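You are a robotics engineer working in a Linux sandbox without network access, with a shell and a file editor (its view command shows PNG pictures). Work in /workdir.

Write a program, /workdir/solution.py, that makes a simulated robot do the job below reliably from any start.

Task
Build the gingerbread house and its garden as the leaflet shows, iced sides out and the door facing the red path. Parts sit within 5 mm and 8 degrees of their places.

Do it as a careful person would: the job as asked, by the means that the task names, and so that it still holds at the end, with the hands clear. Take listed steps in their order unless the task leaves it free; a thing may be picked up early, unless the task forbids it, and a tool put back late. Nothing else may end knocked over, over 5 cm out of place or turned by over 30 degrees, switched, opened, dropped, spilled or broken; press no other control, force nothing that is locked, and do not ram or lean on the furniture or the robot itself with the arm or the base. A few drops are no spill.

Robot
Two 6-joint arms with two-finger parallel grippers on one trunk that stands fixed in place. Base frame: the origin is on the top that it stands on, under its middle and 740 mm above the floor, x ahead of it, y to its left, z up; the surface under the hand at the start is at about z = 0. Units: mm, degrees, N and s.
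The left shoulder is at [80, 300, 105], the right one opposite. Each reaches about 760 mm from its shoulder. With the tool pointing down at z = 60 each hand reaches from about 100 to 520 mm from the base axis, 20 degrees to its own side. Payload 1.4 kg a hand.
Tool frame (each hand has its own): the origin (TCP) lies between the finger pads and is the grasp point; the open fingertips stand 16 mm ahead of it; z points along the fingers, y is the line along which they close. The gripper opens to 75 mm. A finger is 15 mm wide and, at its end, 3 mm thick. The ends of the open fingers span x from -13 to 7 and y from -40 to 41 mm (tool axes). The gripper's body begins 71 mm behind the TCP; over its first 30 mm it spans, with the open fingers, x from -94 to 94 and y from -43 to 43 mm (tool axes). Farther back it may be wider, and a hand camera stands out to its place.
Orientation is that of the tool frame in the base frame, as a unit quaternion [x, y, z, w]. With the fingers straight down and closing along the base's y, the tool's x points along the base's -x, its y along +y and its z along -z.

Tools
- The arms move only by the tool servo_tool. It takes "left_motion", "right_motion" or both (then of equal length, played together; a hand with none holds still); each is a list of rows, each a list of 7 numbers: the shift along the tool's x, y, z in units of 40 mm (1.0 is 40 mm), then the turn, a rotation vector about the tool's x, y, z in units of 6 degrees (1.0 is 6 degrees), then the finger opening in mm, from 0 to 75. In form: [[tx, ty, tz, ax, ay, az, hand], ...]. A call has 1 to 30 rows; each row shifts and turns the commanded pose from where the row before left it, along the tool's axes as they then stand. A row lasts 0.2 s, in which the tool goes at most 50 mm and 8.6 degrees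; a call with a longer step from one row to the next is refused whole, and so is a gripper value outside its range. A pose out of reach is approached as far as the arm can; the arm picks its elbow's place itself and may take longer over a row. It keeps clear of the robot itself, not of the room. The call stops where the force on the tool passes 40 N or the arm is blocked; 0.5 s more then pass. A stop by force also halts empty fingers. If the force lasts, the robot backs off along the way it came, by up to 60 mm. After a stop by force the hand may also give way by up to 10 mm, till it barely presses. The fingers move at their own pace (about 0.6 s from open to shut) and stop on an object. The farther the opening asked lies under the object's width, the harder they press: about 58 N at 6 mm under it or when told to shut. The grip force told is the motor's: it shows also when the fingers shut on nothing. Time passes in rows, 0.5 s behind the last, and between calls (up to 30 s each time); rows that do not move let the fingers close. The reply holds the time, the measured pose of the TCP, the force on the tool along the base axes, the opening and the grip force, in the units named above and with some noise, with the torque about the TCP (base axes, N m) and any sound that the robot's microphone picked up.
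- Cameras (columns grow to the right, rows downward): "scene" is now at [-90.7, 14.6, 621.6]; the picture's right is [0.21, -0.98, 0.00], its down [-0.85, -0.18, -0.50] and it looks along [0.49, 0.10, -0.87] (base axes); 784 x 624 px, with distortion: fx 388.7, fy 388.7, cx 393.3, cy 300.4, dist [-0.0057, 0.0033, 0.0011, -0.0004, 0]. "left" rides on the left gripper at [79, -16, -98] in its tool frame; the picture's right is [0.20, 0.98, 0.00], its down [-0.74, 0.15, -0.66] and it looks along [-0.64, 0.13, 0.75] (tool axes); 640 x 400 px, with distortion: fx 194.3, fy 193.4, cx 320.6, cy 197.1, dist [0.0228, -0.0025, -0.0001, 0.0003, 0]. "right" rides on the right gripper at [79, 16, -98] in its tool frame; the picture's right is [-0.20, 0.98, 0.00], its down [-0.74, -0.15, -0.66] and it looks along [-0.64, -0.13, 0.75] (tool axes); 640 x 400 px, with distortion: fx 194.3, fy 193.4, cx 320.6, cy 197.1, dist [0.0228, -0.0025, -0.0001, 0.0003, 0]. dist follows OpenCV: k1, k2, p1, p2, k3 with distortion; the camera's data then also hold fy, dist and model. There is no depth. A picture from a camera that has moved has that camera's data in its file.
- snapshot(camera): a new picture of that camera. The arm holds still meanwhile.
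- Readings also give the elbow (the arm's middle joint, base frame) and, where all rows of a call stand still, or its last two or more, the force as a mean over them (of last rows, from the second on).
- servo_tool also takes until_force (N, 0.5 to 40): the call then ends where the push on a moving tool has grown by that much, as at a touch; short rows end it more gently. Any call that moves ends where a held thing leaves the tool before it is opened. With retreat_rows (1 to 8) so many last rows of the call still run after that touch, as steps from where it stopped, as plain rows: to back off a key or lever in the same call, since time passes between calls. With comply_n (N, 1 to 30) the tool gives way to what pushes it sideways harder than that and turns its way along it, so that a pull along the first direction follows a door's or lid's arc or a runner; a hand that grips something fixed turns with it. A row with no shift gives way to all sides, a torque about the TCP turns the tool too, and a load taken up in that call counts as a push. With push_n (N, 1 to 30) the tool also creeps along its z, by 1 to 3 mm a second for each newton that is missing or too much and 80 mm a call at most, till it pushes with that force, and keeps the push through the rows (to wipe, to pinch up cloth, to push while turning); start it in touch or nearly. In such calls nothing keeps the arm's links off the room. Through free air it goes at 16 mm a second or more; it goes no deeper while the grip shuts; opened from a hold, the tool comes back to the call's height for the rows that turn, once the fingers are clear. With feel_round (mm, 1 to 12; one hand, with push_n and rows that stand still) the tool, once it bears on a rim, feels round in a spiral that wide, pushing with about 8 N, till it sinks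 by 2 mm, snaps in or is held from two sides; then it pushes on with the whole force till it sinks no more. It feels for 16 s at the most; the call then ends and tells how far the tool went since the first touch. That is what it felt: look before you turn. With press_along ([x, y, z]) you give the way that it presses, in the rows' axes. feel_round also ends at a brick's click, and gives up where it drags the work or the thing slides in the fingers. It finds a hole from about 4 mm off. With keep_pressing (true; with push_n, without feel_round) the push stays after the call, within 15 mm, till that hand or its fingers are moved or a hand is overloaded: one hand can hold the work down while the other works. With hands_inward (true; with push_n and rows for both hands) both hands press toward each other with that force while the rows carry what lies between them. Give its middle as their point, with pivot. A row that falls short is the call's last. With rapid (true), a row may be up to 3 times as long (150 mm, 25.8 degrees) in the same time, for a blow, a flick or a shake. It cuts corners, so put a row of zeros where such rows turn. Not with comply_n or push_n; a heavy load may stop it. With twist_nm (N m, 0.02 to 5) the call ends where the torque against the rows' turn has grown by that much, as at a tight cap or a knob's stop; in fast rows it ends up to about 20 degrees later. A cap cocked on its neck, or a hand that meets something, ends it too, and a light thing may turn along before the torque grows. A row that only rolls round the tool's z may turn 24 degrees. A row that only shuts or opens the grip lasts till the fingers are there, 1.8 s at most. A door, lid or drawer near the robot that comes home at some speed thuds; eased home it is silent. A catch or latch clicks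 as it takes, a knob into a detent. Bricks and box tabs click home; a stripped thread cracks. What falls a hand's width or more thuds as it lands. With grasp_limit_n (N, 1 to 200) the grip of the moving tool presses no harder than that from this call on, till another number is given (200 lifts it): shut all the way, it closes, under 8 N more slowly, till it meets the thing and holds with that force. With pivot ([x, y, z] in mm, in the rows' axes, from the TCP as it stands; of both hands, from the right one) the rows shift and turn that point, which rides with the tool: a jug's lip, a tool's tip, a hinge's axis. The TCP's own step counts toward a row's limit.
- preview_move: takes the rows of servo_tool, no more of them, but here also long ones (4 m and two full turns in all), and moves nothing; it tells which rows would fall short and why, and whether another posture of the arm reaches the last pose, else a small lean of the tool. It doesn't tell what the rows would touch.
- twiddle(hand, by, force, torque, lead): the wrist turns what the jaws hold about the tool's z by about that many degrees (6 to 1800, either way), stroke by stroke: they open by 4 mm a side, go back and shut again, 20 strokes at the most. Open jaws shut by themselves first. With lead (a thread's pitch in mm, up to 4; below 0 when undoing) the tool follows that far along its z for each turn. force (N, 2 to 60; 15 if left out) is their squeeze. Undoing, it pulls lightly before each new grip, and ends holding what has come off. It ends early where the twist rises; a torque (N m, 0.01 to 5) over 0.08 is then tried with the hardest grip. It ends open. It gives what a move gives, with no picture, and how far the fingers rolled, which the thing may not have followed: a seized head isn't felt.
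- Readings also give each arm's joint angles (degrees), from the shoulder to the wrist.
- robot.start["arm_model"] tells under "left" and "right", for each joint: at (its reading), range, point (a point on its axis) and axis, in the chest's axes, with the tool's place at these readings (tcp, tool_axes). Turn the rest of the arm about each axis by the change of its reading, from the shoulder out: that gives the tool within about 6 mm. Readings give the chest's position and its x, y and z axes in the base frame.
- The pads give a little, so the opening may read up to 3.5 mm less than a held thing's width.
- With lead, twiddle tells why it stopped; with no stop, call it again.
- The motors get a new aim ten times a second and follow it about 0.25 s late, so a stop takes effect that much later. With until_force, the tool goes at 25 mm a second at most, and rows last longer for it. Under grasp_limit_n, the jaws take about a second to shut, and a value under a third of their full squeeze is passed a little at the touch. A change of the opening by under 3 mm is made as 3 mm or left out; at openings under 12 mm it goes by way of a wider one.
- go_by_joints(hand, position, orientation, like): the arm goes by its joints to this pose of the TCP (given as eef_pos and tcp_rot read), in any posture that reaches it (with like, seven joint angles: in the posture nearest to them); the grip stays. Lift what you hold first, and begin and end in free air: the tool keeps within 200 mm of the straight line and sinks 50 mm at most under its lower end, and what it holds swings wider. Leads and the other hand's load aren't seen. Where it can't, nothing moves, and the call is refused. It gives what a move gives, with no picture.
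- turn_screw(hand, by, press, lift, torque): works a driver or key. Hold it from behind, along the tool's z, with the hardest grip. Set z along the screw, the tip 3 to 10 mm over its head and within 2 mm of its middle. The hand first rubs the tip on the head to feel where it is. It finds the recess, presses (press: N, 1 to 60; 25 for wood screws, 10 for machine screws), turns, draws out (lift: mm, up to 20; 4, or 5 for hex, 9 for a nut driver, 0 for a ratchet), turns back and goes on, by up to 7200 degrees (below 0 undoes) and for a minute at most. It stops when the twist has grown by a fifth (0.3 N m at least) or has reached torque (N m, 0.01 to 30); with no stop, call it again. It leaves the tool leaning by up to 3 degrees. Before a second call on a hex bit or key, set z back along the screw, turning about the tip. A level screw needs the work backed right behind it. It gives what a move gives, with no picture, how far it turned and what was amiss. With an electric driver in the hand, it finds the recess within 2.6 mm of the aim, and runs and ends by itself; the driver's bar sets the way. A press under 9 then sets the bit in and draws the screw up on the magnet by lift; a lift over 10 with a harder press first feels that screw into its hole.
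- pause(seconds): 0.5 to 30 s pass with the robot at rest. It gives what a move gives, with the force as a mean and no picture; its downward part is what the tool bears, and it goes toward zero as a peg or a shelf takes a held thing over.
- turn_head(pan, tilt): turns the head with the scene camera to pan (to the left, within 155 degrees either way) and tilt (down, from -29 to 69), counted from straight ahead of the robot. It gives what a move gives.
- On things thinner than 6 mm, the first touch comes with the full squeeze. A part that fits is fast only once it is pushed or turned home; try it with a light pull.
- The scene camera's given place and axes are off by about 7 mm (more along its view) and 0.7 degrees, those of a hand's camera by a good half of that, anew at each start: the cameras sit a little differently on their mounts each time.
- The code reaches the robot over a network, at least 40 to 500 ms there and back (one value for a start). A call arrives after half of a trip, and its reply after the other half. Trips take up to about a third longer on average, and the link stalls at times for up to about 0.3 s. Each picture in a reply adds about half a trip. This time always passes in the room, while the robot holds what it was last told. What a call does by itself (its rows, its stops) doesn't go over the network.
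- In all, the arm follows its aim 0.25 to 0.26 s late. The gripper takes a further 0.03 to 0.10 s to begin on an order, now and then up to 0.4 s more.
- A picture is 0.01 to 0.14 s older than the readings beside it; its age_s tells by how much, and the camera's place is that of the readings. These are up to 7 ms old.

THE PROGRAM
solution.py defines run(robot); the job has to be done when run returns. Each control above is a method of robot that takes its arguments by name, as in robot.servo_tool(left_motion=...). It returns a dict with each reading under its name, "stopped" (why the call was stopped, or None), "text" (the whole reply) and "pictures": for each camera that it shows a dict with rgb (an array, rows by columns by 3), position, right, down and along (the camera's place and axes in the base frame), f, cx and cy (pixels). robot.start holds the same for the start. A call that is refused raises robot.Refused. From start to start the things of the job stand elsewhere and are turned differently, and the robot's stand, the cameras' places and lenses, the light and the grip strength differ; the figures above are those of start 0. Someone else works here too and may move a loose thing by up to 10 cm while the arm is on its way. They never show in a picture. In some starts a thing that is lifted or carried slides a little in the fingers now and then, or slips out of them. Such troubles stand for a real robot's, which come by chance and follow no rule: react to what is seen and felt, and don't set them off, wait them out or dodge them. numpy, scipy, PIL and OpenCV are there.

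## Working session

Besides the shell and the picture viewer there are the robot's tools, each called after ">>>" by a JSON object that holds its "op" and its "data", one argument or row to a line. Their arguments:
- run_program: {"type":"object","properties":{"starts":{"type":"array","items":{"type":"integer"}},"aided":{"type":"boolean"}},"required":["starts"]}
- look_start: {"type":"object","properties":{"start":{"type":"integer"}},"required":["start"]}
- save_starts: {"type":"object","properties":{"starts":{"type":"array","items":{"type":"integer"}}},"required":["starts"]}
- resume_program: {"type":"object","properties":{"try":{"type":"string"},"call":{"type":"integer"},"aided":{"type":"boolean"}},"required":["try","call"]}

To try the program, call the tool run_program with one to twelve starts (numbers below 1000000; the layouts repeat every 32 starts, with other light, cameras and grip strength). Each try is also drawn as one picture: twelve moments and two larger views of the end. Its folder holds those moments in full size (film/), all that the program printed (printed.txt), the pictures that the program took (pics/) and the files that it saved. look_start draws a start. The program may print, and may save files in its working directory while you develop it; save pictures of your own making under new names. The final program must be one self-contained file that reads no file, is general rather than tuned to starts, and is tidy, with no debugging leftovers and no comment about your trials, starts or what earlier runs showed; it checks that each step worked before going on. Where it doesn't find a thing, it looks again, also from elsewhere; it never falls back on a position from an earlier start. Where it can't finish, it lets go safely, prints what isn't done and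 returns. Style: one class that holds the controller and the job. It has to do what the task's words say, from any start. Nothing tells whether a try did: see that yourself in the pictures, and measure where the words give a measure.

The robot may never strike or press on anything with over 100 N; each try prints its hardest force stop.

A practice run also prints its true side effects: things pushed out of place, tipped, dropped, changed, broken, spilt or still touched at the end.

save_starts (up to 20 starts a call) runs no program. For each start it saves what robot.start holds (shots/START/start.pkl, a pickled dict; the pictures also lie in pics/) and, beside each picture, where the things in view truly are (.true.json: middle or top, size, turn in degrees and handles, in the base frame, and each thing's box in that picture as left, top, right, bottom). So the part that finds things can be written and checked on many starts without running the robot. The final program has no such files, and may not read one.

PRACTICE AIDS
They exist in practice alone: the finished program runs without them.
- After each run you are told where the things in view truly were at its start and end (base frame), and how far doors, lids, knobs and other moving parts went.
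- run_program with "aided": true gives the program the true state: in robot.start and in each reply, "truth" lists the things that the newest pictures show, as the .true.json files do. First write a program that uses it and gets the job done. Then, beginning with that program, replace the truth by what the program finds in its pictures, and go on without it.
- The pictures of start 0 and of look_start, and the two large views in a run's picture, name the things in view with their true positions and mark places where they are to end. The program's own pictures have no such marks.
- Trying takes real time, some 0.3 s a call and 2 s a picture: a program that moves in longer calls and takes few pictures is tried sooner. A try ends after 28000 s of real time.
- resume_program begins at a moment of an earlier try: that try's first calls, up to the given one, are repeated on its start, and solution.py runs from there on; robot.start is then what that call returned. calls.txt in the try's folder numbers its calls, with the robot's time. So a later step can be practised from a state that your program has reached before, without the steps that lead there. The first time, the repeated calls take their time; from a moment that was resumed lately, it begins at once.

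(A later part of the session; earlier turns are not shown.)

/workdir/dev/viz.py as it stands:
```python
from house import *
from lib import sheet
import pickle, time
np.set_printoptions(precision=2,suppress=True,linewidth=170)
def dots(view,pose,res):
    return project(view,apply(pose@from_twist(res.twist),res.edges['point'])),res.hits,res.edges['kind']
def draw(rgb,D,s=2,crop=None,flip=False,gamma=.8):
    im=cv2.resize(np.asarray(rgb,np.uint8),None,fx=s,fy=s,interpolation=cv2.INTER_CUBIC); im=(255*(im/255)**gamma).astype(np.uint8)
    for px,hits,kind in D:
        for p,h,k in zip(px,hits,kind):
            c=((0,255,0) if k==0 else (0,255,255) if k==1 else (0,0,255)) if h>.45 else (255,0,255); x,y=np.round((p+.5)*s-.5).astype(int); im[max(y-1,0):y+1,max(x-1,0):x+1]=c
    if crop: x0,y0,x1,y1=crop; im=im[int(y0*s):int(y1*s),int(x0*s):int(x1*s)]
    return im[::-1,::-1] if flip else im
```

```bash
cd /workdir; cat src/6_find.py src/8_plan.py
```

```text
    # ------------------------------------------------------------ finding things

    def scan(self, view, thing, guesses, covariance, least, allowed=lambda pose: True):
        """Tries the thing at each guessed pose, and takes the best allowed fit if it has that much evidence."""
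        before, best = (thing.parent, thing.pose, self.covariance.copy()), None
        for guess in guesses:
            self.reset(thing, None, guess, covariance)
            result = self.fit(view, thing)
            if result and result.quality > SEEN_WELL and result.evidence > (best.evidence if best else least):
                if allowed(guess @ from_twist(result.twist)):
                    best, best.guess = result, guess
        thing.parent, thing.pose, self.covariance = before
        if best:
            self.reset(thing, None, best.guess, covariance)
            self.accept(view, thing, best)
            thing.found = True
        return best is not None

    def locate(self, view, top, guesses, covariance):
        """Looks for the board or a tray with the parts that stand on it, unless it shows where it was."""
        bare, load = top.shape, [part for part in self.parts if part.parent is top]
        top.shape = group([(bare, np.eye(4))] + [(part.shape, part.pose) for part in load])
        for part in load:
            part.found = False
        still = top.found and self.fit(view, top, top.slack)
        if not top.found or still and still.quality < 0.45 and len(still.edges) > 100:
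            self.scan(view, top, guesses, covariance, 45 if top is self.board else 30)
        top.shape = bare
        for part in load:
            part.found = top.found

    def patches(self, view, part):
        """Places on the table, board or trays where the picture shows a patch of the part's tint and size."""
        camera, kind_ = self.where(view.camera), part.kind
        middles, areas = blobs(view, kind_.tint)
        middles, areas = middles[areas > 8], areas[areas > 8]
        if not len(areas):
            return []
        eye, rays = camera[:3, 3], sight_lines(view, middles) @ camera[:3, :3].T
        height = apply(kind_.rests[0], kind_.mark)[0, 2]
        depths = (height + BOARD_TOP - eye[2]) / np.minimum(rays[:, 2], -1e-3)
        ground = self.ground(eye + depths[:, None] * rays)
        depths = (height + ground - eye[2]) / np.minimum(rays[:, 2], -1e-3)
        spots = eye + depths[:, None] * rays
        misfit = np.abs(np.log(areas * (depths / view.focal[0]) ** 2 / length(rays) / kind_.patch))
        free = self.clearance(specks(spots)[:, None], self.obstacles(part)) > 1
        good = (misfit < 1.1) & free & within_reach(spots)
        good &= ~self.obstruction(view, part)(spots - height * UP + 3 * UP)
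        return [np.r_[spots[k, :2], ground[k]] for k in np.argsort(misfit) if good[k]][:6]

    def poll(self, view, part):
        """A function from a plate's poses to the mean vote of the pixels that it would cover: 1 where its tint shows
        and nothing known explains that, 0 where it may be hidden, else -1. With it comes the mask of the ones."""
        local = inverse(self.where(view.camera))
        votes = 2 * tinted(view, part.kind.tint, 5 if view.camera is self.scene else 9).astype(np.float32) - 1
        covered = np.zeros(votes.shape, np.uint8)
        for other in self.parts:
            points = apply(local @ self.where(other), other.shape.hull)
            if other.found and other is not part and points[:, 2].min() > 10:
                cv2.fillConvexPoly(covered, cv2.convexHull(project(view, points).round().astype(np.int32)), 1)
        for *centre, radius in carried(local, np.vstack([self.arm_balls(arm) for arm in self.arms.values()])):
            if centre[2] > radius + 25:
                cv2.circle(covered, project(view, np.array(centre)).astype(int), int(radius * view.focal[0] / centre[2]), 1, -1)
        votes[cv2.dilate(covered, np.ones((5, 5))) > 0] = 0
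        inner = self.random.uniform(part.shape.low, part.shape.high, (110, 3))
        inner = inner[surface_distance(part.shape, inner) < 0]

        def vote(poses):
            points = apply(local @ poses, inner).reshape(-1, len(inner), 3)
            return (sample(votes, project(view, points)) * in_picture(view, points, 0)).mean(1).reshape(poses.shape[:-2])
        return vote, votes > 0

    def covering(self, view, part, vote, spots):
        """Poses on the ground, lying or leaning, in which a plate would cover the most votes. They are found by
        climbing from random ones at the spots."""
        eye, others = self.where(view.camera)[:3, 3], self.obstacles(part, *self.tops)
        hull, from_mark = part.shape.hull[::4] - part.kind.mark, shift(*-part.kind.mark)
        poses = shift(*self.random.choice(spots, 2500).T)[:, None]
        poses[:, 0, :3, :3] = Rotation.from_quat(self.random.normal(size=(len(poses), 4))).as_matrix()
        steps = np.r_[[0.1 * part.kind.patch ** 0.5] * 3, [0.25] * 3]
        for keep, step in ((80, 1), (40, 0.8), (25, 0.6), (18, 0.4), (14, 0.2), (14, 0)):
            rays = unit(poses[..., :3, 3] - eye)
            for _ in range(2):
                points = apply(poses, hull)
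                heights = (points[..., 2] - self.ground(points)).min(-1, keepdims=True)
                poses[..., :3, 3] -= rays * heights / np.minimum(rays[..., 2:], -0.1)
            normals = poses[..., :3, 1]
            covers = vote(poses @ from_mark) * (np.abs(dot(rays, normals)) + 0.15) * (1 + 0.1 * np.abs(normals[..., 2]))
            best = np.argsort(-covers.max(1))[:min(6 * keep, (covers.max(1) > 0.07).sum())]
            poses = poses[best, covers.argmax(1)[best]]
            poses = poses[self.clearance(specks(apply(poses, hull)), others, table=False) > -7][:keep] if len(poses) else poses
            if not len(poses) or not step:
                return list(poses @ from_mark)
            poses = poses[:, None] @ from_twist(np.vstack([np.zeros(6), self.random.normal(0, step * steps, (24, 6))]))

    def spot_plate(self, view, part, nearby, guesses):
        """Looks for a fallen plate at these guesses, and at each larger patch of its tint."""
        camera, (vote, mask) = self.where(view.camera), self.poll(view, part)
        labels = cv2.connectedComponents(cv2.dilate(mask.astype(np.uint8), np.ones((3, 3))))[1][mask]
        rays = sight_lines(view, np.vstack([np.argwhere(mask)[:, ::-1], view.centre]))[:-1] @ camera[:3, :3].T
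        depths = (camera[2, 3] - 35) / np.maximum(-rays[:, 2], 0.1)
        spots = camera[:3, 3] + depths[:, None] * rays
        near = length(spots - self.middle(part)) < 80 if nearby else within_reach(spots)
        shares = np.bincount(labels, near * depths ** 2 / length(rays)) / view.focal[0] ** 2 / part.kind.patch
        for label in np.argsort(np.abs(shares - 0.8))[:12]:
            if shares[label] > 0.1 and len(guesses) < 50:
                guesses += self.covering(view, part, vote, spots[near & (labels == label)])
        guesses = [guess @ flip for guess in guesses for flip in FLIPS[:3 - len(part.kind.turns)]]
        return self.scan(view, part, guesses, turned(spread(5, 9), shift(*-part.kind.mark)), 6, lambda pose: vote(pose) > 0.25)

    def spot(self, view, part, nearby=False):
        """Looks for a part that lies loose anywhere in the picture, or only near where it is thought to be."""
        guesses = list(self.where(part) @ spin("x", [0, 0, 0, 18, -18])) if nearby or part.ghost else []
        if part.kind.rims:
            seen = self.spot_plate(view, part, nearby, guesses)
        else:
            spots = [p for p in self.patches(view, part) if not nearby or length(p - self.middle(part)) < 60]
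            guesses += [shift(*p) @ turn @ rest for p in spots for rest in part.kind.rests for turn in SPINS[::2]]
            seen = self.scan(view, part, guesses, spread(5, 9), least=3)
        if seen:
            part.station, part.slack, part.looks, part.ghost = None, ASTRAY, 0, False
        return seen

    def viewpoints(self, arm, target, distances, count, elevation=40):
        """Joint readings, clear of everything, at which the hand's camera has the target ahead of the fingers."""
        def draw(low, high):
            return self.random.uniform(low, high, count)
        pan = np.degrees(np.arctan2(target[1] - 300 * arm.side, target[0] - 60))
        turns = spin("z", pan + draw(-25, 25)) @ spin("y", draw(-50, 0)) @ spin("x", draw(-30, 30)) @ spin("z", draw(-100, 100))
        cameras = turns @ POINT_DOWN @ arm.camera.pose
        sights = unit(np.c_[draw(-0.4, 0.4), draw(-0.65, -0.2), np.ones(count)]) * draw(*distances)[:, None]
        cameras[:, :3, 3] = target - np.einsum("nij,nj->ni", cameras[:, :3, :3], sights)
        cameras = cameras[unit(cameras[:, :3, 3] - target)[:, 2] > np.sin(elevation * DEGREE)]
        joints = solve_joints(arm.side, cameras @ inverse(arm.camera.pose)) - self.joint_error(arm, arm.joints)
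        joints = joints[joint_room(joints) > 8][:250]
        joints = joints[tool_pose(arm.side, joints)[:, 2, 3] > 75]
        return joints[self.arm_clearance(arm, joints) > 32] if len(joints) else joints

    def gain(self, arm, joints, thing):
        """How much a picture from these joint readings would tell about the thing."""
        now, arm.joints = arm.joints, joints
        view = Record(camera=arm.camera, **HAND_LENS)
        pose = inverse(self.where(arm.camera)) @ self.where(thing)
        edges, doubt = self.edges_in_sight(view, thing)(pose), self.doubt(thing, arm.camera)
        arm.joints = now
        _, normals, _, slopes = linearise(view, pose, edges)
        slopes = np.einsum("ni,nij->nj", normals, slopes) * min(1, 60 / (len(edges) + 1)) ** 0.5
        return np.linalg.slogdet(np.eye(6) + 3 * slopes.T @ slopes @ doubt)[1] + 2 * np.log(len(edges) + 1)

    def face(self, arm, thing, nearest=130.0, elevation=35):
        """Moves the hand to where its camera learns most about the thing. False if it cannot get there."""
        self.make_room(arm)
        for widen in (1, 1.5, 2):
            choices = self.viewpoints(arm, self.middle(thing), np.array([1, 1.65]) * nearest * widen, 2000, elevation)[:24]
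            if len(choices):
                merits = [self.gain(arm, q, thing) - np.abs(q - arm.joints).max() / 60 for q in choices]
                if self.reaches(arm, choices[np.argmax(merits)]):
                    return True
        return False

    def reaches(self, arm, viewpoint):
        try:
            self.travel(arm, viewpoint)
        except Hemmed:
            return False
        return True

    def other(self, arm):
        return self.arms["right" if arm.side > 0 else "left"]

    def nearer_arm(self, point):
        return self.arms["left" if point[1] > 0 else "right"]

    def rest_on_ground(self, part):
        """Takes in that a loose part touches the table, the board or a tray."""
        pose, points = self.where(part), part.shape.edges["point"]
        world = apply(pose, points)
        grounds = self.ground(world + [[(7, 7, 0)], [(7, -7, 0)], [(-7, 7, 0)], [(-7, -7, 0)]])
        for heights, sign in ((world[:, 2] - grounds.min(0), -1), (world[:, 2] - grounds.max(0), 1)):
            lowest = np.argmin(heights)
            if -0.3 < sign * heights[lowest] < 8:
                slopes = np.r_[pose[2, :3], np.cross(points[lowest], pose[2, :3])]
                return self.constrain(part, None, slopes[None], heights[[lowest]], 0.5)

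    def tell_ends(self, view, part, lead):
        """Turns a gumdrop end over end in the filter if the pictures speak for it; returns by how much they do."""
        fits = []
        for _ in range(2):
            fits.append(self.fit(view, part, ASTRAY / 9))
            self.attach(part, part.parent, END_OVER_END)
        lead += fits[0].evidence - fits[1].evidence if all(fits) else 0
        if lead < 0:
            self.attach(part, part.parent, END_OVER_END)
        return abs(lead)

    def inspect(self, part):
        """Learns a loose part's pose from close by, or finds that it is not there."""
        arm, misses = self.nearer_arm(self.middle(part)), 0
        lead = 0 if "gumdrop" in part.name else np.inf
        for _ in range(7):
            if not self.face(arm, part, max(110, length(part.shape.high - part.shape.low) * 0.8)):
                break
            view = self.take_view(arm.camera)
            if part.looks and self.observe(view, part) or self.spot(view, part, nearby=True):
                part.looks += 1
                lead = lead if lead > 12 else self.tell_ends(view, part, lead)
            else:
                misses += 1
            if misses > 1 + bool(part.kind.rims):
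                part.found = False
                raise Trouble(f"the {part.name} is not where it was seen")
            if part.looks >= 3 and lead > 5:
                break
        self.rest_on_ground(part)

    def search_views(self, near):
        """Pictures from the head, and then from both hands over the table, beginning near a point."""
        for arm in self.arms.values():
            self.park(arm)
        for y in sorted((-450, 0, 450), key=lambda y: abs(y - near[1])):
            yield self.overview(y)
        board = self.where(self.board)[1, 3] if self.board.found else 0
        targets = [np.array([x, board + y, 0]) for x in (150, 370, 590) for y in range(-560, 561, 224)]
        for target in sorted(targets, key=lambda p: length(p - near)) if self.surroundings else ():
            arm = self.nearer_arm(target)
            self.make_room(arm)
            choices = self.viewpoints(arm, target, (230, 400), 3000)
            if len(choices):
                eyes = (tool_pose(arm.side, choices) @ arm.camera.pose)[:, :3, 3]
                if self.reaches(arm, choices[np.argmax(unit(eyes - target)[:, 2])]):
                    yield self.take_view(arm.camera)

    def search(self, parts):
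        """Looks around till these parts are found."""
        for view in self.search_views(self.middle(parts[0])):
            if view.camera.white is not None and all([part.found or self.spot(view, part) for part in parts]):
                return
        raise Trouble("cannot find the " + ", ".join(part.name for part in parts if not part.found))

    def overview(self, y):
        """A picture from the head, turned to that side of the table."""
        if y != self.gaze:
            pan, tilt = np.degrees([np.arctan2(y, 420), np.arctan2(620, np.hypot(420, y))])
            self.read(self.robot.turn_head(pan=float(pan), tilt=float(tilt)))
            self.gaze = y
        return self.take_view(self.scene)

    def loose_parts(self):
        return [part for part in self.parts if part.parent is None]

    def find_board_and_trays(self):
        for view in self.search_views(np.zeros(3)):
            guesses = [shift(335, y, BOARD_TOP) @ spin("z", yaw) for y in range(-360, 361, 60) for yaw in (-9, 9)]
            self.locate(view, self.board, guesses, spread((28, 25, 0.3), (0.1, 0.1, 6)))
            for name, side in (("tray", -1), ("rack", 1)) if self.board.found else ():
                guesses = [shift(x, self.where(self.board)[1, 3] + side * y, TRAY_TOP)
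                           for x in (295, 330, 365) for y in range(250, 401, 30)]
                self.locate(view, self.trays[name], guesses, spread((15, 12, 0.3), (0.1, 0.1, 5)))
            if all(top.found for top in self.tops):
                return
        raise Trouble("cannot find the board and both trays")

    def review(self):
        """Checks from the head that nothing has been moved, and looks for what has."""
        view = self.overview(round(self.where(self.board)[1, 3] / 150) * 150)
        for top in self.tops:
            guesses = [shift(x, y, 0) @ self.where(top) @ spin("z", yaw)
                       for x in range(-90, 91, 45) for y in range(-90, 91, 45) for yaw in (-14, 0, 14)]
            self.locate(view, top, guesses, spread((18, 18, 0.3), (0.1, 0.1, 6)))
        for part in self.parts:
            movable = part.parent is None or "gumdrop" in part.name and part.parent is not self.board
            if movable and part.found and self.has_gone(view, part):
                self.stray(part)
        for part in self.loose_parts():
            part.found or self.spot(view, part)

    def has_gone(self, view, part):
        """Whether a loose part's place is in plain sight, with neither its tint nor its outline there."""
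        centre, camera = apply(self.where(part), part.kind.mark), self.where(view.camera)
        around = centre + 14 * np.array([(1, 0, 0), (-1, 0, 0), (0, 1, 0), (0, -1, 0), (0, 0, 0)]) + 3 * UP
        local = apply(inverse(camera), around)
        arms = np.vstack([self.arm_balls(arm) for arm in self.arms.values()]) + [0, 0, 0, 15]
        if (self.obstruction(view, part)(around) | behind_balls(camera[:3, 3], around, arms) | ~in_picture(view, local)).any():
            return False
        pixels = np.argwhere(tinted(view, part.kind.tint))[:, ::-1]
        if (length(pixels - project(view, local[-1])) < 17 * view.focal[0] / local[-1, 2]).sum() > 5:
            return False
        result = self.fit(view, part, ASTRAY / 9)
        return bool(result and result.quality < SEEN_WELL)

    def survey(self):
        """Finds everything, and learns the errors of arms and cameras from close views of the board and trays."""
        for arm in self.arms.values():
            self.glide(arm, shift(-15, 0, 45) @ self.where(arm) @ spin("y", -15))
        self.find_board_and_trays()
        self.surroundings = [(SHAPES[form], self.where(self.trays["tray"]) @ pose) for form, pose in SURROUNDINGS.items()]
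        for view in itertools.islice(self.search_views(np.zeros(3)), 3):
            for part in self.loose_parts():
                part.found or self.spot(view, part)
        for arm, name in zip(self.arms.values(), ("rack", "tray")):
            stock = [part for part in self.parts if part.parent is self.trays[name]]
            for thing in [self.board] * 4 + [stock[0], stock[3], stock[-1 if name == "rack" else 6]]:
                if self.face(arm, thing, 170):
                    self.look(arm.camera, *([thing] if thing is self.board else stock))

    # ------------------------------------------------------------ choosing grasps and stations

    def at_station(self, place, height=0.0):
        """A part's pose at the station, or that far along the way out of it."""
        offset = place.way * height + place.aside * max(0.0, height - place.depth - 2)
        for seat in place.needs if place.anchor is not None else ():
            moved = apply(seat.part.pose, place.anchor) - apply(seat.pose, place.anchor)
            offset = offset + moved[0] * [1, 1, 0] / len(place.needs)
        return self.where(place.parent) @ shift(*offset) @ place.pose

    def is_ready(self, place):
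        return all(seat.part for seat in place.needs)

    def is_clear(self, part, place):
        """Whether no other spare part is where this one is to stand."""
        others = [(other.shape, self.where(other)) for other in self.spare_parts() if other.found and other is not part]
        return self.clearance(specks(apply(self.at_station(place), part.shape.hull))[None], others, table=False)[0] > 1

    def departure(self, part):
        """The station that a part is at, as it truly stands or lies there, or is held out by the other hand."""
        if self.is_held(part):
            return station(part, np.eye(4), 1.0)
        origin, world = part.station or station(None, None), self.where(part)
        axes = world[:3, :3].T @ self.where(origin.parent)[:3, :3]
        level = np.degrees(np.arctan2(world[2, 1], world[2, 0])) if len(part.kind.turns) > 2 else 0
        return station(part, spin("z", level), origin.depth, axes @ origin.way, axes @ origin.aside)

    def withdrawn(self, arm, part, place, tools):
        """Where the open hand comes from and goes to, for these tool poses on the part at the station: with the
        fingertips clear of the part, and tilted between its jaws as far as the joints need it."""
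        pose = self.at_station(place)
        way = self.where(place.parent)[:3, :3] @ place.way
        rise = (apply(pose, part.shape.hull) @ way).max() - tools[..., :3, 3] @ way + 28
        options = np.array([shift(*np.multiply.outer(way, rise)) @ tools @ spin("y", tilt) for tilt in (0, 12, -12, 25, -25)])
        rooms = np.minimum(self.room(arm, options), 9)
        return np.take_along_axis(options, rooms.argmax(0)[None, ..., None, None], 0)[0]

    def room(self, arm, tools):
        return joint_room(solve_joints(arm.side, tools) - self.joint_error(arm, JOINT_MIDDLE))

    def grasp_costs(self, arm, part, place, holds):
        """How awkward each grasp (columns) is with the part in each of its turns (rows) at the station."""
        holds_at = part.kind.turns[:, None] @ np.array([grasp.pose for grasp in holds])
        tools = self.at_station(place) @ holds_at
        usable = (tools[..., 2, 2] < -0.3) & (np.abs(tools[..., 2, 1]) < (0.8 if place.depth else 0.42))
        usable[usable] = self.room(arm, tools[usable]) > LEAST_ROOM
        tools, widths = tools[usable], np.broadcast_to([grasp.width for grasp in holds], usable.shape)[usable]
        stages = np.array([tools, self.at_station(place, place.depth + HOVER) @ holds_at[usable],
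                           self.withdrawn(arm, part, place, tools)])
        room = self.room(arm, stages).min(0)
        gaps = np.where(room > LEAST_ROOM, 8.0, LEAST_GAP)
        itself = [] if arm.held is part else [(part.shape, self.at_station(place))]
        giving = self.other(arm).held is part and place.parent is part
        robot = np.vstack([TRUNK_BALLS, self.arm_balls(self.other(arm))]) if giving else TRUNK_BALLS
        checks = list(zip(stages, (itself, [], []), [part.spare] * 3)) + [(tools, [], 0)] * giving
        for width, (stage, also, spare) in itertools.product(np.unique(widths), checks):
            hand = hand_balls(arm.side, min(width + spare, 75))
            hand[:, 3] += 0.03 * length(hand[:, :3] - 16 * UP)
            chosen = (gaps > LEAST_GAP) & (widths == width)
            if chosen.any():
                joints = solve_joints(arm.side, stage[chosen])
                balls = np.concatenate([carried(stage[chosen], hand), link_balls(arm.side, joints)[:, 7:]], 1)
                gaps[chosen] = np.min([gaps[chosen], (self.self_gap(arm, joints, False) + 2 - part.berth) / 3,
                                       self.clearance(balls, self.obstacles(part) + also, robot, most=8.0)], 0)
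        reach = length(tools[:, :2, 3] - [60, 300 * arm.side])
        awkward = 10 / np.maximum(gaps, 1) + 12 * np.maximum(1 - gaps, 0) + 14 / np.maximum(room - 1, 0.1)
        awkward += (reach / 520) ** 4 + 2 * (1 + tools[:, 2, 2])
        costs = np.full(usable.shape, np.inf)
        costs[usable] = np.where(gaps > LEAST_GAP, awkward, np.inf)
        seating = place.depth and place.parent is not part
        return costs + [grasp.cost + (grasp.unfit if seating else 0) for grasp in holds]

    def resting_places(self, part, count, rests):
        """Free places on the table or a tray where the part can be laid down in one of these poses."""
        hull, board = part.shape.hull[::3], self.where(self.board)
        spots = np.c_[self.random.uniform(90, 420, 1500), self.random.uniform(-330, 480, 1500), np.zeros(1500)]
        spots[:, 2] = self.ground(spots)
        rests = np.array(rests)[self.random.integers(len(rests), size=1500)]
        poses = shift(*spots.T) @ spin("z", self.random.uniform(0, 360, 1500)) @ rests
        points = apply(poses, hull)
        wider = points + 10 * unit((points - spots[:, None]) * [1, 1, 0])
        good = (self.ground(wider) == spots[:, 2:]).all(1) & (spots[:, 2] != board[2, 3])
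        good &= spots[:, 1] < self.where(self.trays["rack"])[1, 3] + 130
        poses, points = poses[good], points[good]
        gaps = self.clearance(specks(points), self.obstacles(part, *self.tops), table=False)
        chosen = np.flatnonzero(gaps > 14)[:count]
        return [station(None, poses[k], toll=6 + 60 / gaps[k] + 2 * (poses[k, 2, 3] > TRAY_TOP)) for k in chosen]

    def lodgings(self, part, seat):
        """Other empty seats and slots that the part can stand in for a while."""
        forms = LODGINGS.get(part.name, (part.name,))
        seats = [other for other in self.seats + self.slots if other is not seat and other.form in forms
                 and not other.part and self.is_ready(other)]
        turns = FLIPS if len(part.kind.turns) == 1 else FLIPS[:1]
        return [Record(**{**vars(other), "pose": other.pose @ turn, "toll": 9.0})
                for other in seats if self.is_clear(part, other) for turn in turns]

    def varied(self, part, costs):
        """Costs with more chance in them the more often the part has given trouble."""
        return costs + self.random.exponential(4 * part.setbacks + 1e-6, costs.shape)

    def choose_rim(self, part, tolls):
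        """The arm and grasp that lift a fallen plate best, with a toll on each arm."""
        arms, rims, place = list(self.arms.values()), part.kind.rims, self.departure(part)
        for part.spare in (ROOMY, SNUG):
            costs = self.varied(part, np.array([self.grasp_costs(arm, part, place, rims)[0] for arm in arms]))
            if np.isfinite(costs).any():
                arm, grasp = np.unravel_index(np.argmin(costs + tolls[:, None]), costs.shape)
                return arms[arm], rims[grasp]
        raise Trouble(f"no way to lift the {part.name}")

    def choose_meeting(self, arm, part, tolls):
        """Joint readings at which the other hand can best take the plate from this one, with a toll on each grasp."""
        taker, holds, now, merits = self.other(arm), part.kind.grasps, arm.joints, []
        poses = shift(*self.random.uniform((230, -130, 180), (430, 130, 320), (20000, 3)).T)
        poses[:, :3, :3] = Rotation.from_quat(self.random.normal(size=(len(poses), 4))).as_matrix()
        takes = poses @ shift(0, 0, 50) @ FLIPS[:, None] @ POINT_DOWN
        good = (poses[:, 2, 2] > 0.3) & (self.room(arm, self.tool_for(arm, poses)) > 14) & (self.room(taker, takes).max(0) > 14)
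        joints = solve_joints(arm.side, self.tool_for(arm, poses[good])) - self.joint_error(arm, JOINT_MIDDLE)
        joints = joints[self.arm_clearance(arm, joints) > 30][:40] if len(joints) else joints
        for arm.joints in joints:
            merits.append(np.exp(-(self.grasp_costs(taker, part, self.departure(part), holds) + tolls) / 3).sum())
        arm.joints = now
        if not any(merits):
            raise Trouble(f"no way to hand the {part.name} over")
        return joints[np.argmax(merits)]

    def plan(self, part, seat, direct=True):
        """The best next move for the part, with the jaws opened wide unless there is too little room for that."""
        plans = []
        for part.spare in (ROOMY, SNUG):
            plans.append(self.weigh_moves(part, seat, direct))
            if plans[-1].cost < 24:
                break
        best = min(plans, key=lambda plan: plan.cost + 4 * (plan.spare == SNUG))
        if not np.isfinite(best.cost):
            raise Trouble(f"no way to take the {part.name} to its place")
        part.spare = best.spare
        self.attach(part, part.parent, best.turn)
        return best

    def costs_at(self, part, place):
        """The costs of all grasps of the left arm, and then of the right one."""
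        return np.concatenate([self.grasp_costs(arm, part, place, part.kind.grasps) for arm in self.arms.values()], 1)

    def stopovers(self, part, seat, direct, taking=np.inf):
        """The seat and, unless the part is easily taken right there, other stations on its way. With them come what
        each grasp (columns) costs there, and the cost that is still to go from there."""
        places, costs = [seat], [self.costs_at(part, seat).min(0) + (0 if self.is_clear(part, seat) else np.inf)]
        if not direct or (taking + costs[0]).min() > 17:
            places += self.lodgings(part, seat) if part.kind.rims else self.resting_places(part, 50, part.kind.rests)
            costs += [self.costs_at(part, place).min(0) for place in places[1:]]
        costs, to_go = np.array(costs), np.r_[0, np.full(len(places) - 1, np.inf)]
        for _ in range(3):
            holding = (costs + to_go[:, None]).min(0)
            to_go[1:] = (costs[1:] + holding).min(1) + [place.toll for place in places[1:]]
        return places, costs, to_go if direct else np.r_[np.inf, np.minimum(to_go[1:], 99)]

    def weigh_moves(self, part, seat, direct):
        """The arm, grasp and stations for the next move of the part toward its seat, with as few regrasps as will do."""
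        holds, arms, origin = part.kind.grasps, list(self.arms.values()), self.departure(part)
        taking = self.varied(part, self.costs_at(part, origin)) + np.repeat([np.inf if arm.held else 0 for arm in arms], len(holds))
        places, costs, to_go = self.stopovers(part, seat, direct, taking.min(0))
        totals = taking + (costs + to_go[:, None]).min(0)
        turn, choice = np.unravel_index(np.argmin(totals), totals.shape)
        order = np.argsort(np.minimum(costs[:, choice], 1e3) + to_go)[:8]
        return Record(arm=arms[choice // len(holds)], grasp=holds[choice % len(holds)], cost=totals.min(), spare=part.spare,
                      options=[(places[k], to_go[k]) for k in order], turn=origin.pose @ part.kind.turns[turn])
```

```bash
cd /workdir/dev; cat ed.py; cat spy.py; cat ev.sh lg.sh par.sh; cat fin.py; ls -la ../logs/ | head -30; ls ../runs/028_start162; df -h /workdir /tmp; free -m; nproc
```

```text
import os; os.chdir('/workdir')
def sub(p,a,b,cnt=1):
    s=open(p).read(); assert a in s,(p,a); open(p,'w').write(s.replace(a,b) if cnt==0 else s.replace(a,b,cnt))
def between(p,a,b,new):
    s=open(p).read(); i=s.index(a); j=s.index(b,i) if b else len(s); open(p,'w').write(s[:i]+new+s[j:])
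G,SH,V,PA,F,FI,M,PL,J=['src/%s.py'%n for n in '1_geometry 2_shapes 3_vision 4_parts 5_filter 6_find 7_motion 8_plan 9_job'.split()]
"""Dev wrapper: logs calls, pictures and filter states."""
import os, sys, time, pickle, io, json, traceback, gzip
sys.path.insert(0,'/workdir/dev')
import house
from house import *
np.set_printoptions(precision=1,suppress=True,linewidth=200)
SHARED={}
for n,s in SHAPES.items(): SHARED['S'+n]=s
for n,k in KINDS.items(): SHARED['K'+n]=k
IDS={id(v):k for k,v in SHARED.items()}
class P(pickle.Pickler):
    def persistent_id(s,o): return IDS.get(id(o))
class U(pickle.Unpickler):
    def persistent_load(s,k): return SHARED[k]
def dump(o,path):
    with gzip.open(path,'wb',compresslevel=1) as f: P(f).dump(o)
def load(path):
    with gzip.open(path,'rb') as f: return U(f).load()
def state(b): return {k:v for k,v in vars(b).items() if k not in('robot','dir','log')}
def restore(path,cls=Builder):
    b=cls.__new__(cls); vars(b).update(load(path))
    for a in b.arms.values():
        if not hasattr(a,'grasp'): a.grasp=Record(width=getattr(a,'span',6),girth=getattr(a,'span',6),unfit=0,cost=0)
    for a in b.arms.values(): vars(a).setdefault('witness',False); vars(a).setdefault('squeeze',15.)
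    for x in b.seats+b.slots+[p.station for p in b.parts if p.station]:
        if hasattr(x,'anchors'):
            x.needs=[a for a,_ in x.anchors]; x.anchor=np.array(x.anchors[0][1],float) if x.anchors and x.form!='roof' else None; x.tries=14; del x.anchors
    for p in b.parts:
        vars(p).setdefault('berth',0.); vars(p).setdefault('ghost',False); vars(p).setdefault('spare',16.)
    return b
class Abort(Exception): pass
class Spy:
    limit=2000
    def __init__(s,robot,d): s.r=robot; s.n=0; s.d=d; s.start=robot.start; s.Refused=robot.Refused; s.t=robot.start.get('t',0); s.truth=None; s.f=open(d+'/calls.pkl','wb'); s.last=None
    def __getattr__(s,name):
        f=getattr(s.r,name)
        def call(**k):
            r=f(**k); s.n+=1; s.t=r.get('t',s.t); s.truth=r.get('truth') or s.truth
            if name not in('snapshot','preview_move'): s.last=r
            if s.n>s.limit: raise Abort()
            pickle.dump((s.n,name,k,{a:v for a,v in r.items() if a not in('pictures',)}),s.f); s.f.flush()
            if name=='snapshot': dump(r['pictures'][k['camera']],'%s/p%04d.gz'%(s.d,s.n))
            if 'sound' in r.get('text','') or 'thud' in r.get('text','') or 'crack' in r.get('text',''): print(s.n,'TEXT',[l for l in r['text'].split('\n') if 'sound' in l or 'thud' in l or 'crack' in l])
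            return r
        return call
def tw(T):
    t=to_twist(T); return np.r_[t[:3],t[3:]/DEGREE]
class Dev(Builder):
    def say(s,*a):
        line=' '.join(map(str,('%d t%.0f'%(s.robot.n,s.robot.t),)+a)); s.log.write(line+'\n'); s.log.flush()
    def note(s,*a):
        s.log.write(' '.join(map(str,('   %d'%s.robot.n,)+a))+'\n'); s.log.flush()
    def take_view(s,camera):
        dump(state(s),'%s/s%04d.gz'%(s.dir,s.robot.n+1)); return super().take_view(camera)
    def observe(s,view,thing):
        a=s.where(thing); c=s.where(view.camera); s._q=[]; r=super().observe(view,thing)
        d=tw(inverse(inverse(c)@a)@inverse(s.where(view.camera))@s.where(thing))
        s.note('see',view.camera.name,thing.name,r,s._q,'d',d,'sd',np.sqrt(np.diag(s.doubt(thing,view.camera)))/np.r_[1,1,1,[DEGREE]*3]); return r
    def fit(s,view,thing,slack=0.0):
        r=super().fit(view,thing,slack)
        if r and hasattr(s,'_q') and len(s._q)<3: s._q.append('n%d q%.2f e%.0f b%s'%(len(r.edges),r.quality,r.evidence,','.join('%.0f'%x for x in r.faults)))
        return r
    def play(s,arm,path,**k):
        try: return super().play(arm,path,**k)
        finally:
            r=s.robot.last; e=tool_pose(arm.side,arm.joints)[:3,3]-tool_pose(arm.side,arm.command)[:3,3]
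            s.note('play',sys._getframe(1).f_code.co_name,sys._getframe(2).f_code.co_name,arm.name,len(path),'at',s.where(arm)[:3,3],'lag',e,'F',np.array(r[arm.name+'_force']),'w',arm.width,'f%.0f'%arm.squeeze,r['stopped'] or '')
    def plan(s,part,seat,*a,**k):
        t=time.time(); r=super().plan(part,seat,*a,**k); s.say('plan',part.name,r.arm.name,'cost %.1f spare %d'%(r.cost,r.spare),'%.1fs'%(time.time()-t)); return r
    def move_part(s,part,*a,**k):
        dump(state(s),'%s/m%04d.gz'%(s.dir,s.robot.n)); s.say('MOVE',part.name,s.middle(part))
        return super().move_part(part,*a,**k)
    most=10
    def note_setback(s,part,e):
        s.say('TROUBLE',e); s.most-=1; part.setbacks+=1; part.berth+=10*isinstance(e,Hemmed)
        if s.most<0: raise Abort()
    def permitted(s,arm,path):
        r=super().permitted(arm,path)
        if not r: s.say('HEMMED',arm.name,'%.0f'%s.self_gap(arm,path).min())
        return r
    def has_gone(s,v,p):
        r=super().has_gone(v,p)
        if r: s.say('gone',p.name,s.middle(p))
        return r
    def scan(s,v,t,*a,**k):
        r=super().scan(v,t,*a,**k)
        if r: s.note('found',t.name,v.camera.name,s.middle(t))
        return r
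    def heights_over(s,part,place):
        h=super().heights_over(part,place)
        s.note('height',h,'of %.0f'%place.depth,tw(inverse(s.at_station(place))@s.where(part))); return h
    def steer(s,*a,**k):
        try: return super().steer(*a,**k)
        except Turned: s.say('TURNED'); raise
    def check_house(s):
        s.say('CHECK'); dump(state(s),'%s/m%04d.gz'%(s.dir,s.robot.n)); super().check_house()
    def release(s,arm,part,place):
        s.note('release',part.name,getattr(place,'name','table'),'err',tw(inverse(s.at_station(place))@s.where(part))); super().release(arm,part,place)
        s.say('PUT',part.name,'>',getattr(place,'name','table'),tw(inverse(s.at_station(place))@s.where(part)))
def go(robot,resume=None,cls=Dev,job=None):
    d='/workdir/logs/%s_%d'%(time.strftime('%d%H%M%S'),os.getpid()); os.makedirs(d); print('LOG',d); t0=time.time()
    spy=Spy(robot,d)
    if resume: b=restore(resume,cls); b.robot=spy; spy.n=int(resume[-7:-3])
    else: b=cls(spy)
    b.dir=d; b.log=open(d+'/log.txt','w')
    try: (job or (lambda b: b.run()))(b)
    except Exception: print(traceback.format_exc()[-300:]); b.log.write(traceback.format_exc())
    print('EMPTY',[x.name for x in b.seats if not x.part],'real %.0f'%(time.time()-t0))
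    dump(state(b),d+'/end.gz'); b.say('END real %.0f cpu %.0f'%(time.time()-t0,time.process_time()))
#!/bin/bash
# ev.sh logid [from to]: events
d=$(ls -d /workdir/logs/*$1* | tail -1)
grep -E "^[0-9]" $d/log.txt | awk -v a=${2:-0} -v b=${3:-99999} '$1+0>=a && $1+0<=b' | grep -vE " MOVE | plan " | sed -E 's/ t[0-9]+//; s/ +/ /g; s/\[ /[/g; s/ \]/]/g; s/TROUBLE (the )?/!/; s/PUT .* > /+/' | ( [ -z "$V" ] && sed -E 's/^([0-9]+ \+.*) \[.*/\1/' || cat ) | awk '{n=$1; $1=""; if($0==p){c++} else {if(c)printf "x%d",c+1; printf "; %s%s",n,$0; c=0}; p=$0} END{if(c)printf "x%d",c+1; print ""}'
#!/bin/bash
# lg.sh logdir from to : compact log
d=$(ls -d /workdir/logs/*$1* | tail -1)
awk -v a=$2 -v b=$3 '$1+0>=a && $1+0<=b' $d/log.txt | grep -v " jaws True" | sed -E 's/ +/ /g; s/ sd \[.*//; s/ play//; s/\[ /[/g; s/ \]/]/g' | tr -d "'" | cut -c1-140
#!/bin/bash
# par.sh script "args1" "args2"
export OMP_NUM_THREADS=1 OPENBLAS_NUM_THREADS=1
cd /workdir/dev; (python $1 $2 > a.txt 2>&1 &  sleep 1; python $1 $3 > b.txt 2>&1; wait); cat a.txt b.txt
total 1192
drwxr-xr-x 79 agent agent  4096 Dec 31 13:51 .
drwxr-xr-x 12 agent agent  4096 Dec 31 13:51 ..
drwxr-xr-x  2 agent agent  4096 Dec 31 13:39 30140446_3673
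drwxr-xr-x  2 agent agent  4096 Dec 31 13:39 30142556_3835
drwxr-xr-x  2 agent agent  4096 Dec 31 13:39 30143047_3934
drwxr-xr-x  2 agent agent  4096 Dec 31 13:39 30143048_3942
drwxr-xr-x  2 agent agent  4096 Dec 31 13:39 30143048_3946
drwxr-xr-x  2 agent agent  4096 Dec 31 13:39 30143048_3954
drwxr-xr-x  2 agent agent  4096 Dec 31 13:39 30143427_4196
drwxr-xr-x  2 agent agent 28672 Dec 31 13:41 30171506_4872
drwxr-xr-x  2 agent agent 20480 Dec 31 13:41 30171507_4886
drwxr-xr-x  2 agent agent 20480 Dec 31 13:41 30171507_4892
drwxr-xr-x  2 agent agent 36864 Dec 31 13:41 30171507_4896
drwxr-xr-x  2 agent agent 36864 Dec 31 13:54 30222706_7697
drwxr-xr-x  2 agent agent 20480 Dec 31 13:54 30222706_7712
drwxr-xr-x  2 agent agent 20480 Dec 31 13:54 30222706_7717
drwxr-xr-x  2 agent agent 16384 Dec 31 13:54 30222706_7721
drwxr-xr-x  2 agent agent 36864 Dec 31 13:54 30222720_7732
drwxr-xr-x  2 agent agent 28672 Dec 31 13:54 30222721_7741
drwxr-xr-x  2 agent agent  4096 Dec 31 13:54 31002932_8724
drwxr-xr-x  2 agent agent  4096 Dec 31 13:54 31002932_8728
drwxr-xr-x  2 agent agent 28672 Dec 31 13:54 31005118_9448
drwxr-xr-x  2 agent agent 36864 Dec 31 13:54 31005118_9456
drwxr-xr-x  2 agent agent 36864 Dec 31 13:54 31005119_9468
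drwxr-xr-x  2 agent agent 36864 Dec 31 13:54 31005119_9472
drwxr-xr-x  2 agent agent 28672 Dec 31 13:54 31005138_9486
drwxr-xr-x  2 agent agent 36864 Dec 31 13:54 31005138_9492
drwxr-xr-x  2 agent agent 16384 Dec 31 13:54 31005139_9500
drwxr-xr-x  2 agent agent 36864 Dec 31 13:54 31005140_9508
Filesystem      Size  Used Avail Use% Mounted on
/dev/vda        252G  3.9G   78G   5% /
/dev/vda        252G  3.9G   78G   5% /
               total        used        free      shared  buff/cache   available
Mem:            3984         324        3718          13         130        3659
Swap:              0           0           0
2cat: fin.py: No such file or directory
```

```bash
cd /workdir; du -sh logs/* | sort -k2 | tail -45 | awk '{printf "%s %s; ",$1,$2}'; echo; ls dev | tr '\n' ' '; echo; ls -la runs/028_start162 runs/025_start64 2>&1 | head -30; cat dev/mk.py; ls -la src dev/house.py
```

```text
12K logs/31024945_10807; 12K logs/31025000_10819; 4.0K logs/31025001_10825; 12K logs/31031311_11365; 12K logs/31031311_11378; 4.0K logs/31031312_11381; 4.0K logs/31031312_11389; 4.0K logs/31031326_11400; 4.0K logs/31031330_11410; 12K logs/31031331_11421; 12K logs/31031331_11425; 4.0K logs/31033352_11625; 4.0K logs/31033352_11634; 4.0K logs/31033352_11641; 4.0K logs/31033352_11647; 20K logs/31040455_12575; 24K logs/31040456_12589; 20K logs/31040456_12595; 32K logs/31040457_12599; 20K logs/31040514_12610; 24K logs/31040515_12619; 20K logs/31040515_12627; 40K logs/31040516_12635; 32K logs/31040527_12643; 20K logs/31040531_12651; 4.0K logs/31090432_15521; 12K logs/31090433_15533; 12K logs/31090433_15542; 12K logs/31090433_15545; 4.0K logs/31090449_15557; 12K logs/31090449_15565; 12K logs/31090452_15581; 4.0K logs/31090453_15577; 12K logs/31090508_15592; 12K logs/31090508_15600; 4.0K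 logs/31101911_16512; 4.0K logs/31101911_16515; 4.0K logs/31101911_16524; 4.0K logs/31101911_16531; 4.0K logs/31101926_16541; 4.0K logs/31101928_16556; 4.0K logs/31101928_16559; 4.0K logs/31101929_16567; 12K logs/31101940_16575; 4.0K logs/31101942_16584; 
__pycache__ a.txt a_.py armba.py armfit.py b.txt ba_board.py board_views.pkl bv_4872.pkl bv_4886.pkl bv_4892.pkl bv_4896.pkl cal2.py cal_lolly.py coll.py e1.py ed.py ev.sh ext.py fitjaw.py flat.pkl flat2.pkl house.py layouts.pkl lg.sh lib.py mk.py mos.py o2.py ortho.py par.sh probe_sc.py pv_4872.pkl pv_4886.pkl pv_4892.pkl pv_4896.pkl rd.py resid.pkl resid.py roofchk.py sc.pkl sc.py scale.py scfit.py sh.py spy.py t1.py t2.py t3.py t4.py t5.py t6.py t7.py t8.py tri.py viz.py why.py 
runs/025_start64:
total 8
drwxr-xr-x  2 agent agent 4096 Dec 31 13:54 .
drwxr-xr-x 92 agent agent 4096 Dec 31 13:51 ..

runs/028_start162:
total 8
drwxr-xr-x  2 agent agent 4096 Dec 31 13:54 .
drwxr-xr-x 92 agent agent 4096 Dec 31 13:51 ..
import glob
def build(skip=()):
    s=''.join(open(f).read() for f in sorted(glob.glob('/workdir/src/[0-9]*.py')) if not any(k in f for k in skip))
    open('/workdir/dev/house.py','w').write(s)
if __name__=='__main__': build()
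-rw-r--r-- 1 agent agent 130498 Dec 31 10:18 dev/house.py

src:
total 152
drwxr-xr-x  2 agent agent  4096 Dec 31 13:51 .
drwxr-xr-x 12 agent agent  4096 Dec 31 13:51 ..
-rw-r--r--  1 agent agent 10494 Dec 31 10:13 1_geometry.py
-rw-r--r--  1 agent agent 15774 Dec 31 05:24 2_shapes.py
-rw-r--r--  1 agent agent 13055 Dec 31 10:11 3_vision.py
-rw-r--r--  1 agent agent  9906 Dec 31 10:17 4_parts.py
-rw-r--r--  1 agent agent 15639 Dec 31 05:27 5_filter.py
-rw-r--r--  1 agent agent 18235 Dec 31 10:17 6_find.py
-rw-r--r--  1 agent agent 12523 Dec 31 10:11 7_motion.py
-rw-r--r--  1 agent agent 11329 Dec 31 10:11 8_plan.py
-rw-r--r--  1 agent agent 23543 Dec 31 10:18 9_job.py
```

```bash
cd /workdir; find logs -type f | wc -l; find runs -type f | wc -l; find shots -type f | wc -l; du -sh shots pics start0 dev; cat solution.py; cat dev/t7.py; cat dev/sh.py dev/rd.py
```

```text
4582
102
160
70M	shots
35M	pics
1.5M	start0
51M	dev
import sys; sys.path.insert(0,'/workdir/dev')
from drop import *
H=['+left wall','+right wall','+back gable','+front gable']
L=[['left wall','right fence'],['right wall','left lower tree half'],['back gable','gingerbread man'],['front gable','left fence'],
   ['+right lower tree half','right upper tree half','left wall'],['gingerbread man','back gable'],['left fence','right wall'],
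   H+['left roof panel'],H+['right roof panel'],H+['+left roof panel','right roof panel']]
def run(robot):
    Spy.limit=600; go(robot,cls=Dropper,job=job('b',L))
import mk; mk.build()
from viz import *
import json,sys,traceback,os,re
L=pickle.load(open('layouts.pkl','rb'))
class Fake:
    def __init__(s,st): s.start=st; s.rows=0; s.calls=0
class Sim(Builder):
    def play(s,arm,path,**k):
        P=tool_pose(arm.side,np.vstack([arm.command,path])); S=inverse(P[:-1])@P[1:]
        assert length(S[:,:3,3]).max()<50 and Rotation.from_matrix(S[:,:3,:3]).magnitude().max()<8.6*DEGREE,(length(S[:,:3,3]).max(),Rotation.from_matrix(S[:,:3,:3]).magnitude().max()/DEGREE)
        arm.parked=False; arm.command=arm.joints=path[-1]; s.robot.rows+=len(path); s.robot.calls+=1
        arm.width=arm.opening if arm.opening>4 else arm.gw; arm.squeeze=15
    def permitted(s,arm,path): return s.self_gap(arm,path,not s.other(arm).held).min()>-3
    def dismiss(s,a): a.witness=False
    def face(s,*a,**k): return False
    def route(s,arm,goal,berth):
        s.dbg=(arm.command.round(),goal.round(),s.arm_clearance(arm,np.array([arm.command,goal])),arm.held and arm.held.name); r=super().route(arm,goal,berth); s.dbg=''; return r
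    def look(s,*a): return True
    def inspect(s,p): pass
    def review(s): pass
    def watch(s,*a): return [True]
    def note_setback(s,part,e): part.setbacks+=1; part.berth+=10*isinstance(e,Hemmed); s.line+='\n  !%s %s\n'%(e,getattr(s,'dbg','')); s.dbg=''; s.nerr+=1
    def plan(s,part,seat,direct=True):
        t=time.time(); r=super().plan(part,seat,direct); s.info=(r.arm.name[0] if r.spare>10 else r.arm.name[0].upper(),r.cost,time.time()-t); return r
    def pick(s,arm,part,g): arm.gw=g.width; super().pick(arm,part,g)
    def take(s,arm,part,g):
        s.t0=np.degrees(np.arccos(-s.where(arm)[2,2]*.99999)); super().take(arm,part,g)
    def release(s,arm,part,place):
        s.line+='%s:%s%.0f(%.0f>%.0f)%s '%(part.name.replace(' ','')[:7],*s.info[:2],s.t0,np.degrees(np.arccos(-s.where(arm)[2,2]*.99999)),'' if any(place is x for x in s.seats) else '~'+getattr(place,'name','T')[:7]); s.pt+=s.info[2]
        super().release(arm,part,place)
def make(s):
    st=pickle.load(open(f'../shots/{s}/start.pkl','rb')); b=Sim(Fake(st)); T=L[s]; b.line=''; b.info=('?',0,0); b.pt=0; b.nerr=0
    def flat(W,z): return shift(W[0,3],W[1,3],z)@spin('z',to_twist(W)[5]/DEGREE)
    for t,(n,W,f) in zip(b.tops,T): b.reset(t,None,flat(W,18 if n=='board' else 16),ON_TABLE); t.found=True
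    for p in b.parts: p.found=p.parent is not None
    b.surroundings=[(SHAPES[form],b.where(b.trays['tray'])@pose) for form,pose in SURROUNDINGS.items()]
    for (n,W,f),p in zip(T[-5:],b.parts[-5:]):
        if not f: W=b.resting_places(p,1,p.kind.rests)[0].pose
        for _ in range(30):
            H=apply(W,p.shape.hull); G=b.ground(H)
            if 'roof' in n or G.min()==G.max(): break
            W=shift(*unit((H[G==G.min()].mean(0)-H[G==G.max()].mean(0))*[1,1,0]))@W
        H=apply(W,p.shape.hull); W=shift(0,0,-(H[:,2]-b.ground(H)).min())@W
        b.reset(p,None,W,ON_TABLE); p.found=True
    for a in b.arms.values(): b.glide(a,shift(-15,0,45)@b.where(a)@spin('y',-15))
    return b
if __name__=='__main__':
  for s in map(int,sys.argv[1:]):
    b=make(s); t0=time.time()
    for seat in b.seats:
        seat.tries=14
        try:
            while not seat.part and seat.tries>0: b.work_on(seat)
            if not seat.part: raise Trouble('gave up')
        except Trouble as e:
            b.line+='\n  !!%s: %s %s\n'%(seat.name,e,getattr(b,'dbg',''))
            p=[p for p in b.parts if p.name==seat.form and any(p is x for x in b.spare_parts())][0]
            for a in b.arms.values(): p=a.held or p; a.held=None; a.command=a.joints=PARK*[a.side,1,1,1,1,1]
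            b.reset(p,b.board,seat.pose,IN_SLOT); seat.part=p; p.station=seat
    if os.environ.get('Q'): b.line=' '.join(w for w in re.sub(r'\(array.*','',b.line).replace('\n','').split(' ') if not re.match(r'\w+:[lrLR](\d|1\d|2[0-4])\([^~]*$',w)); b.line=re.sub(r'(![^!:]*?)(\s*\1)+',r'\1 xN',re.sub(' +',' ',b.line)); b.line=re.sub(r'\(\d+>\d+\)','',b.line); print(s,b.line,[x.name for x in b.seats if not x.part],'%.0fs'%(time.time()-t0),flush=True); continue
    print(s,b.line,'\n  rows',b.robot.rows,'calls',b.robot.calls,'time %.0f plan %.0f'%(time.time()-t0,b.pt),flush=True)
# sh.py logid calls... : pictures with the model overlaid (after-fit state if available)
from rd import *
import glob
from lib import sheet
def logdir(k): return sorted(glob.glob('/workdir/logs/*%s*'%k))[-1]
def viewat(d,n,after=False):
    b=restore('%s/s%04d.gz'%(d,n)); pic=load('%s/p%04d.gz'%(d,n))
    class R:
        def snapshot(s,camera): return {'pictures':{camera:pic}}
    b.robot=R(); name=calls(d)[n][2]['camera']; v=b.take_view(b.scene if name=='scene' else b.arms[name].camera)
    return b,v,pic
def overlay(b,v,pic,things,s=2,crop=None,pts=True):
    im=cv2.resize(np.asarray(pic['rgb'],np.uint8),None,fx=s,fy=s,interpolation=cv2.INTER_CUBIC)
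    for t in things if pts else ():
        pose=inverse(b.where(v.camera))@b.where(t); e=b.edges_in_sight(v,t)(pose)
        for p in project(v,apply(pose,e['point'])):
            x,y=np.round((p+.5)*s-.5).astype(int); im[max(y-1,0):y+1,max(x-1,0):x+1]=(0,255,0) if t is not b.board else (0,160,255)
    if crop: x0,y0,x1,y1=crop; im=im[int(y0*s):int(y1*s),int(x0*s):int(x1*s)]
    return im if v.camera is b.scene else im[::-1,::-1]
def grid(ims,cols,path='/tmp/v.png'):
    h=max(i.shape[0] for i in ims); w=max(i.shape[1] for i in ims); G=np.zeros((h*((len(ims)-1)//cols+1),w*cols,3),np.uint8)
    for k,i in enumerate(ims): G[k//cols*h:k//cols*h+i.shape[0],k%cols*w:k%cols*w+i.shape[1]]=i
    cv2.imwrite(path,G[...,::-1])
if __name__=='__main__':
    d=logdir(sys.argv[1]); ims=[]; opt={a.split('=')[0]:eval(a.split('=')[1]) for a in sys.argv[2:] if '=' in a}
    for n in [int(a) for a in sys.argv[2:] if '=' not in a]:
        b,v,pic=viewat(d,n)
        if opt.get('fit',1):
            for t in [b.board]+[a.held for a in b.arms.values() if a.held]: b.observe(v,t)
        im=np.ascontiguousarray(overlay(b,v,pic,b.known(),opt.get('s',2),opt.get('crop',(200,80,440,260)),opt.get('pts',1))); cv2.putText(im,str(n),(4,16),0,.55,(255,255,0),2); ims.append(im)
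    grid(ims,opt.get('cols',2))
from spy import *
def calls(d):
    f=open(d+'/calls.pkl','rb'); C={}
    while True:
        try: c=pickle.load(f); C[c[0]]=c
        except EOFError: return C
```

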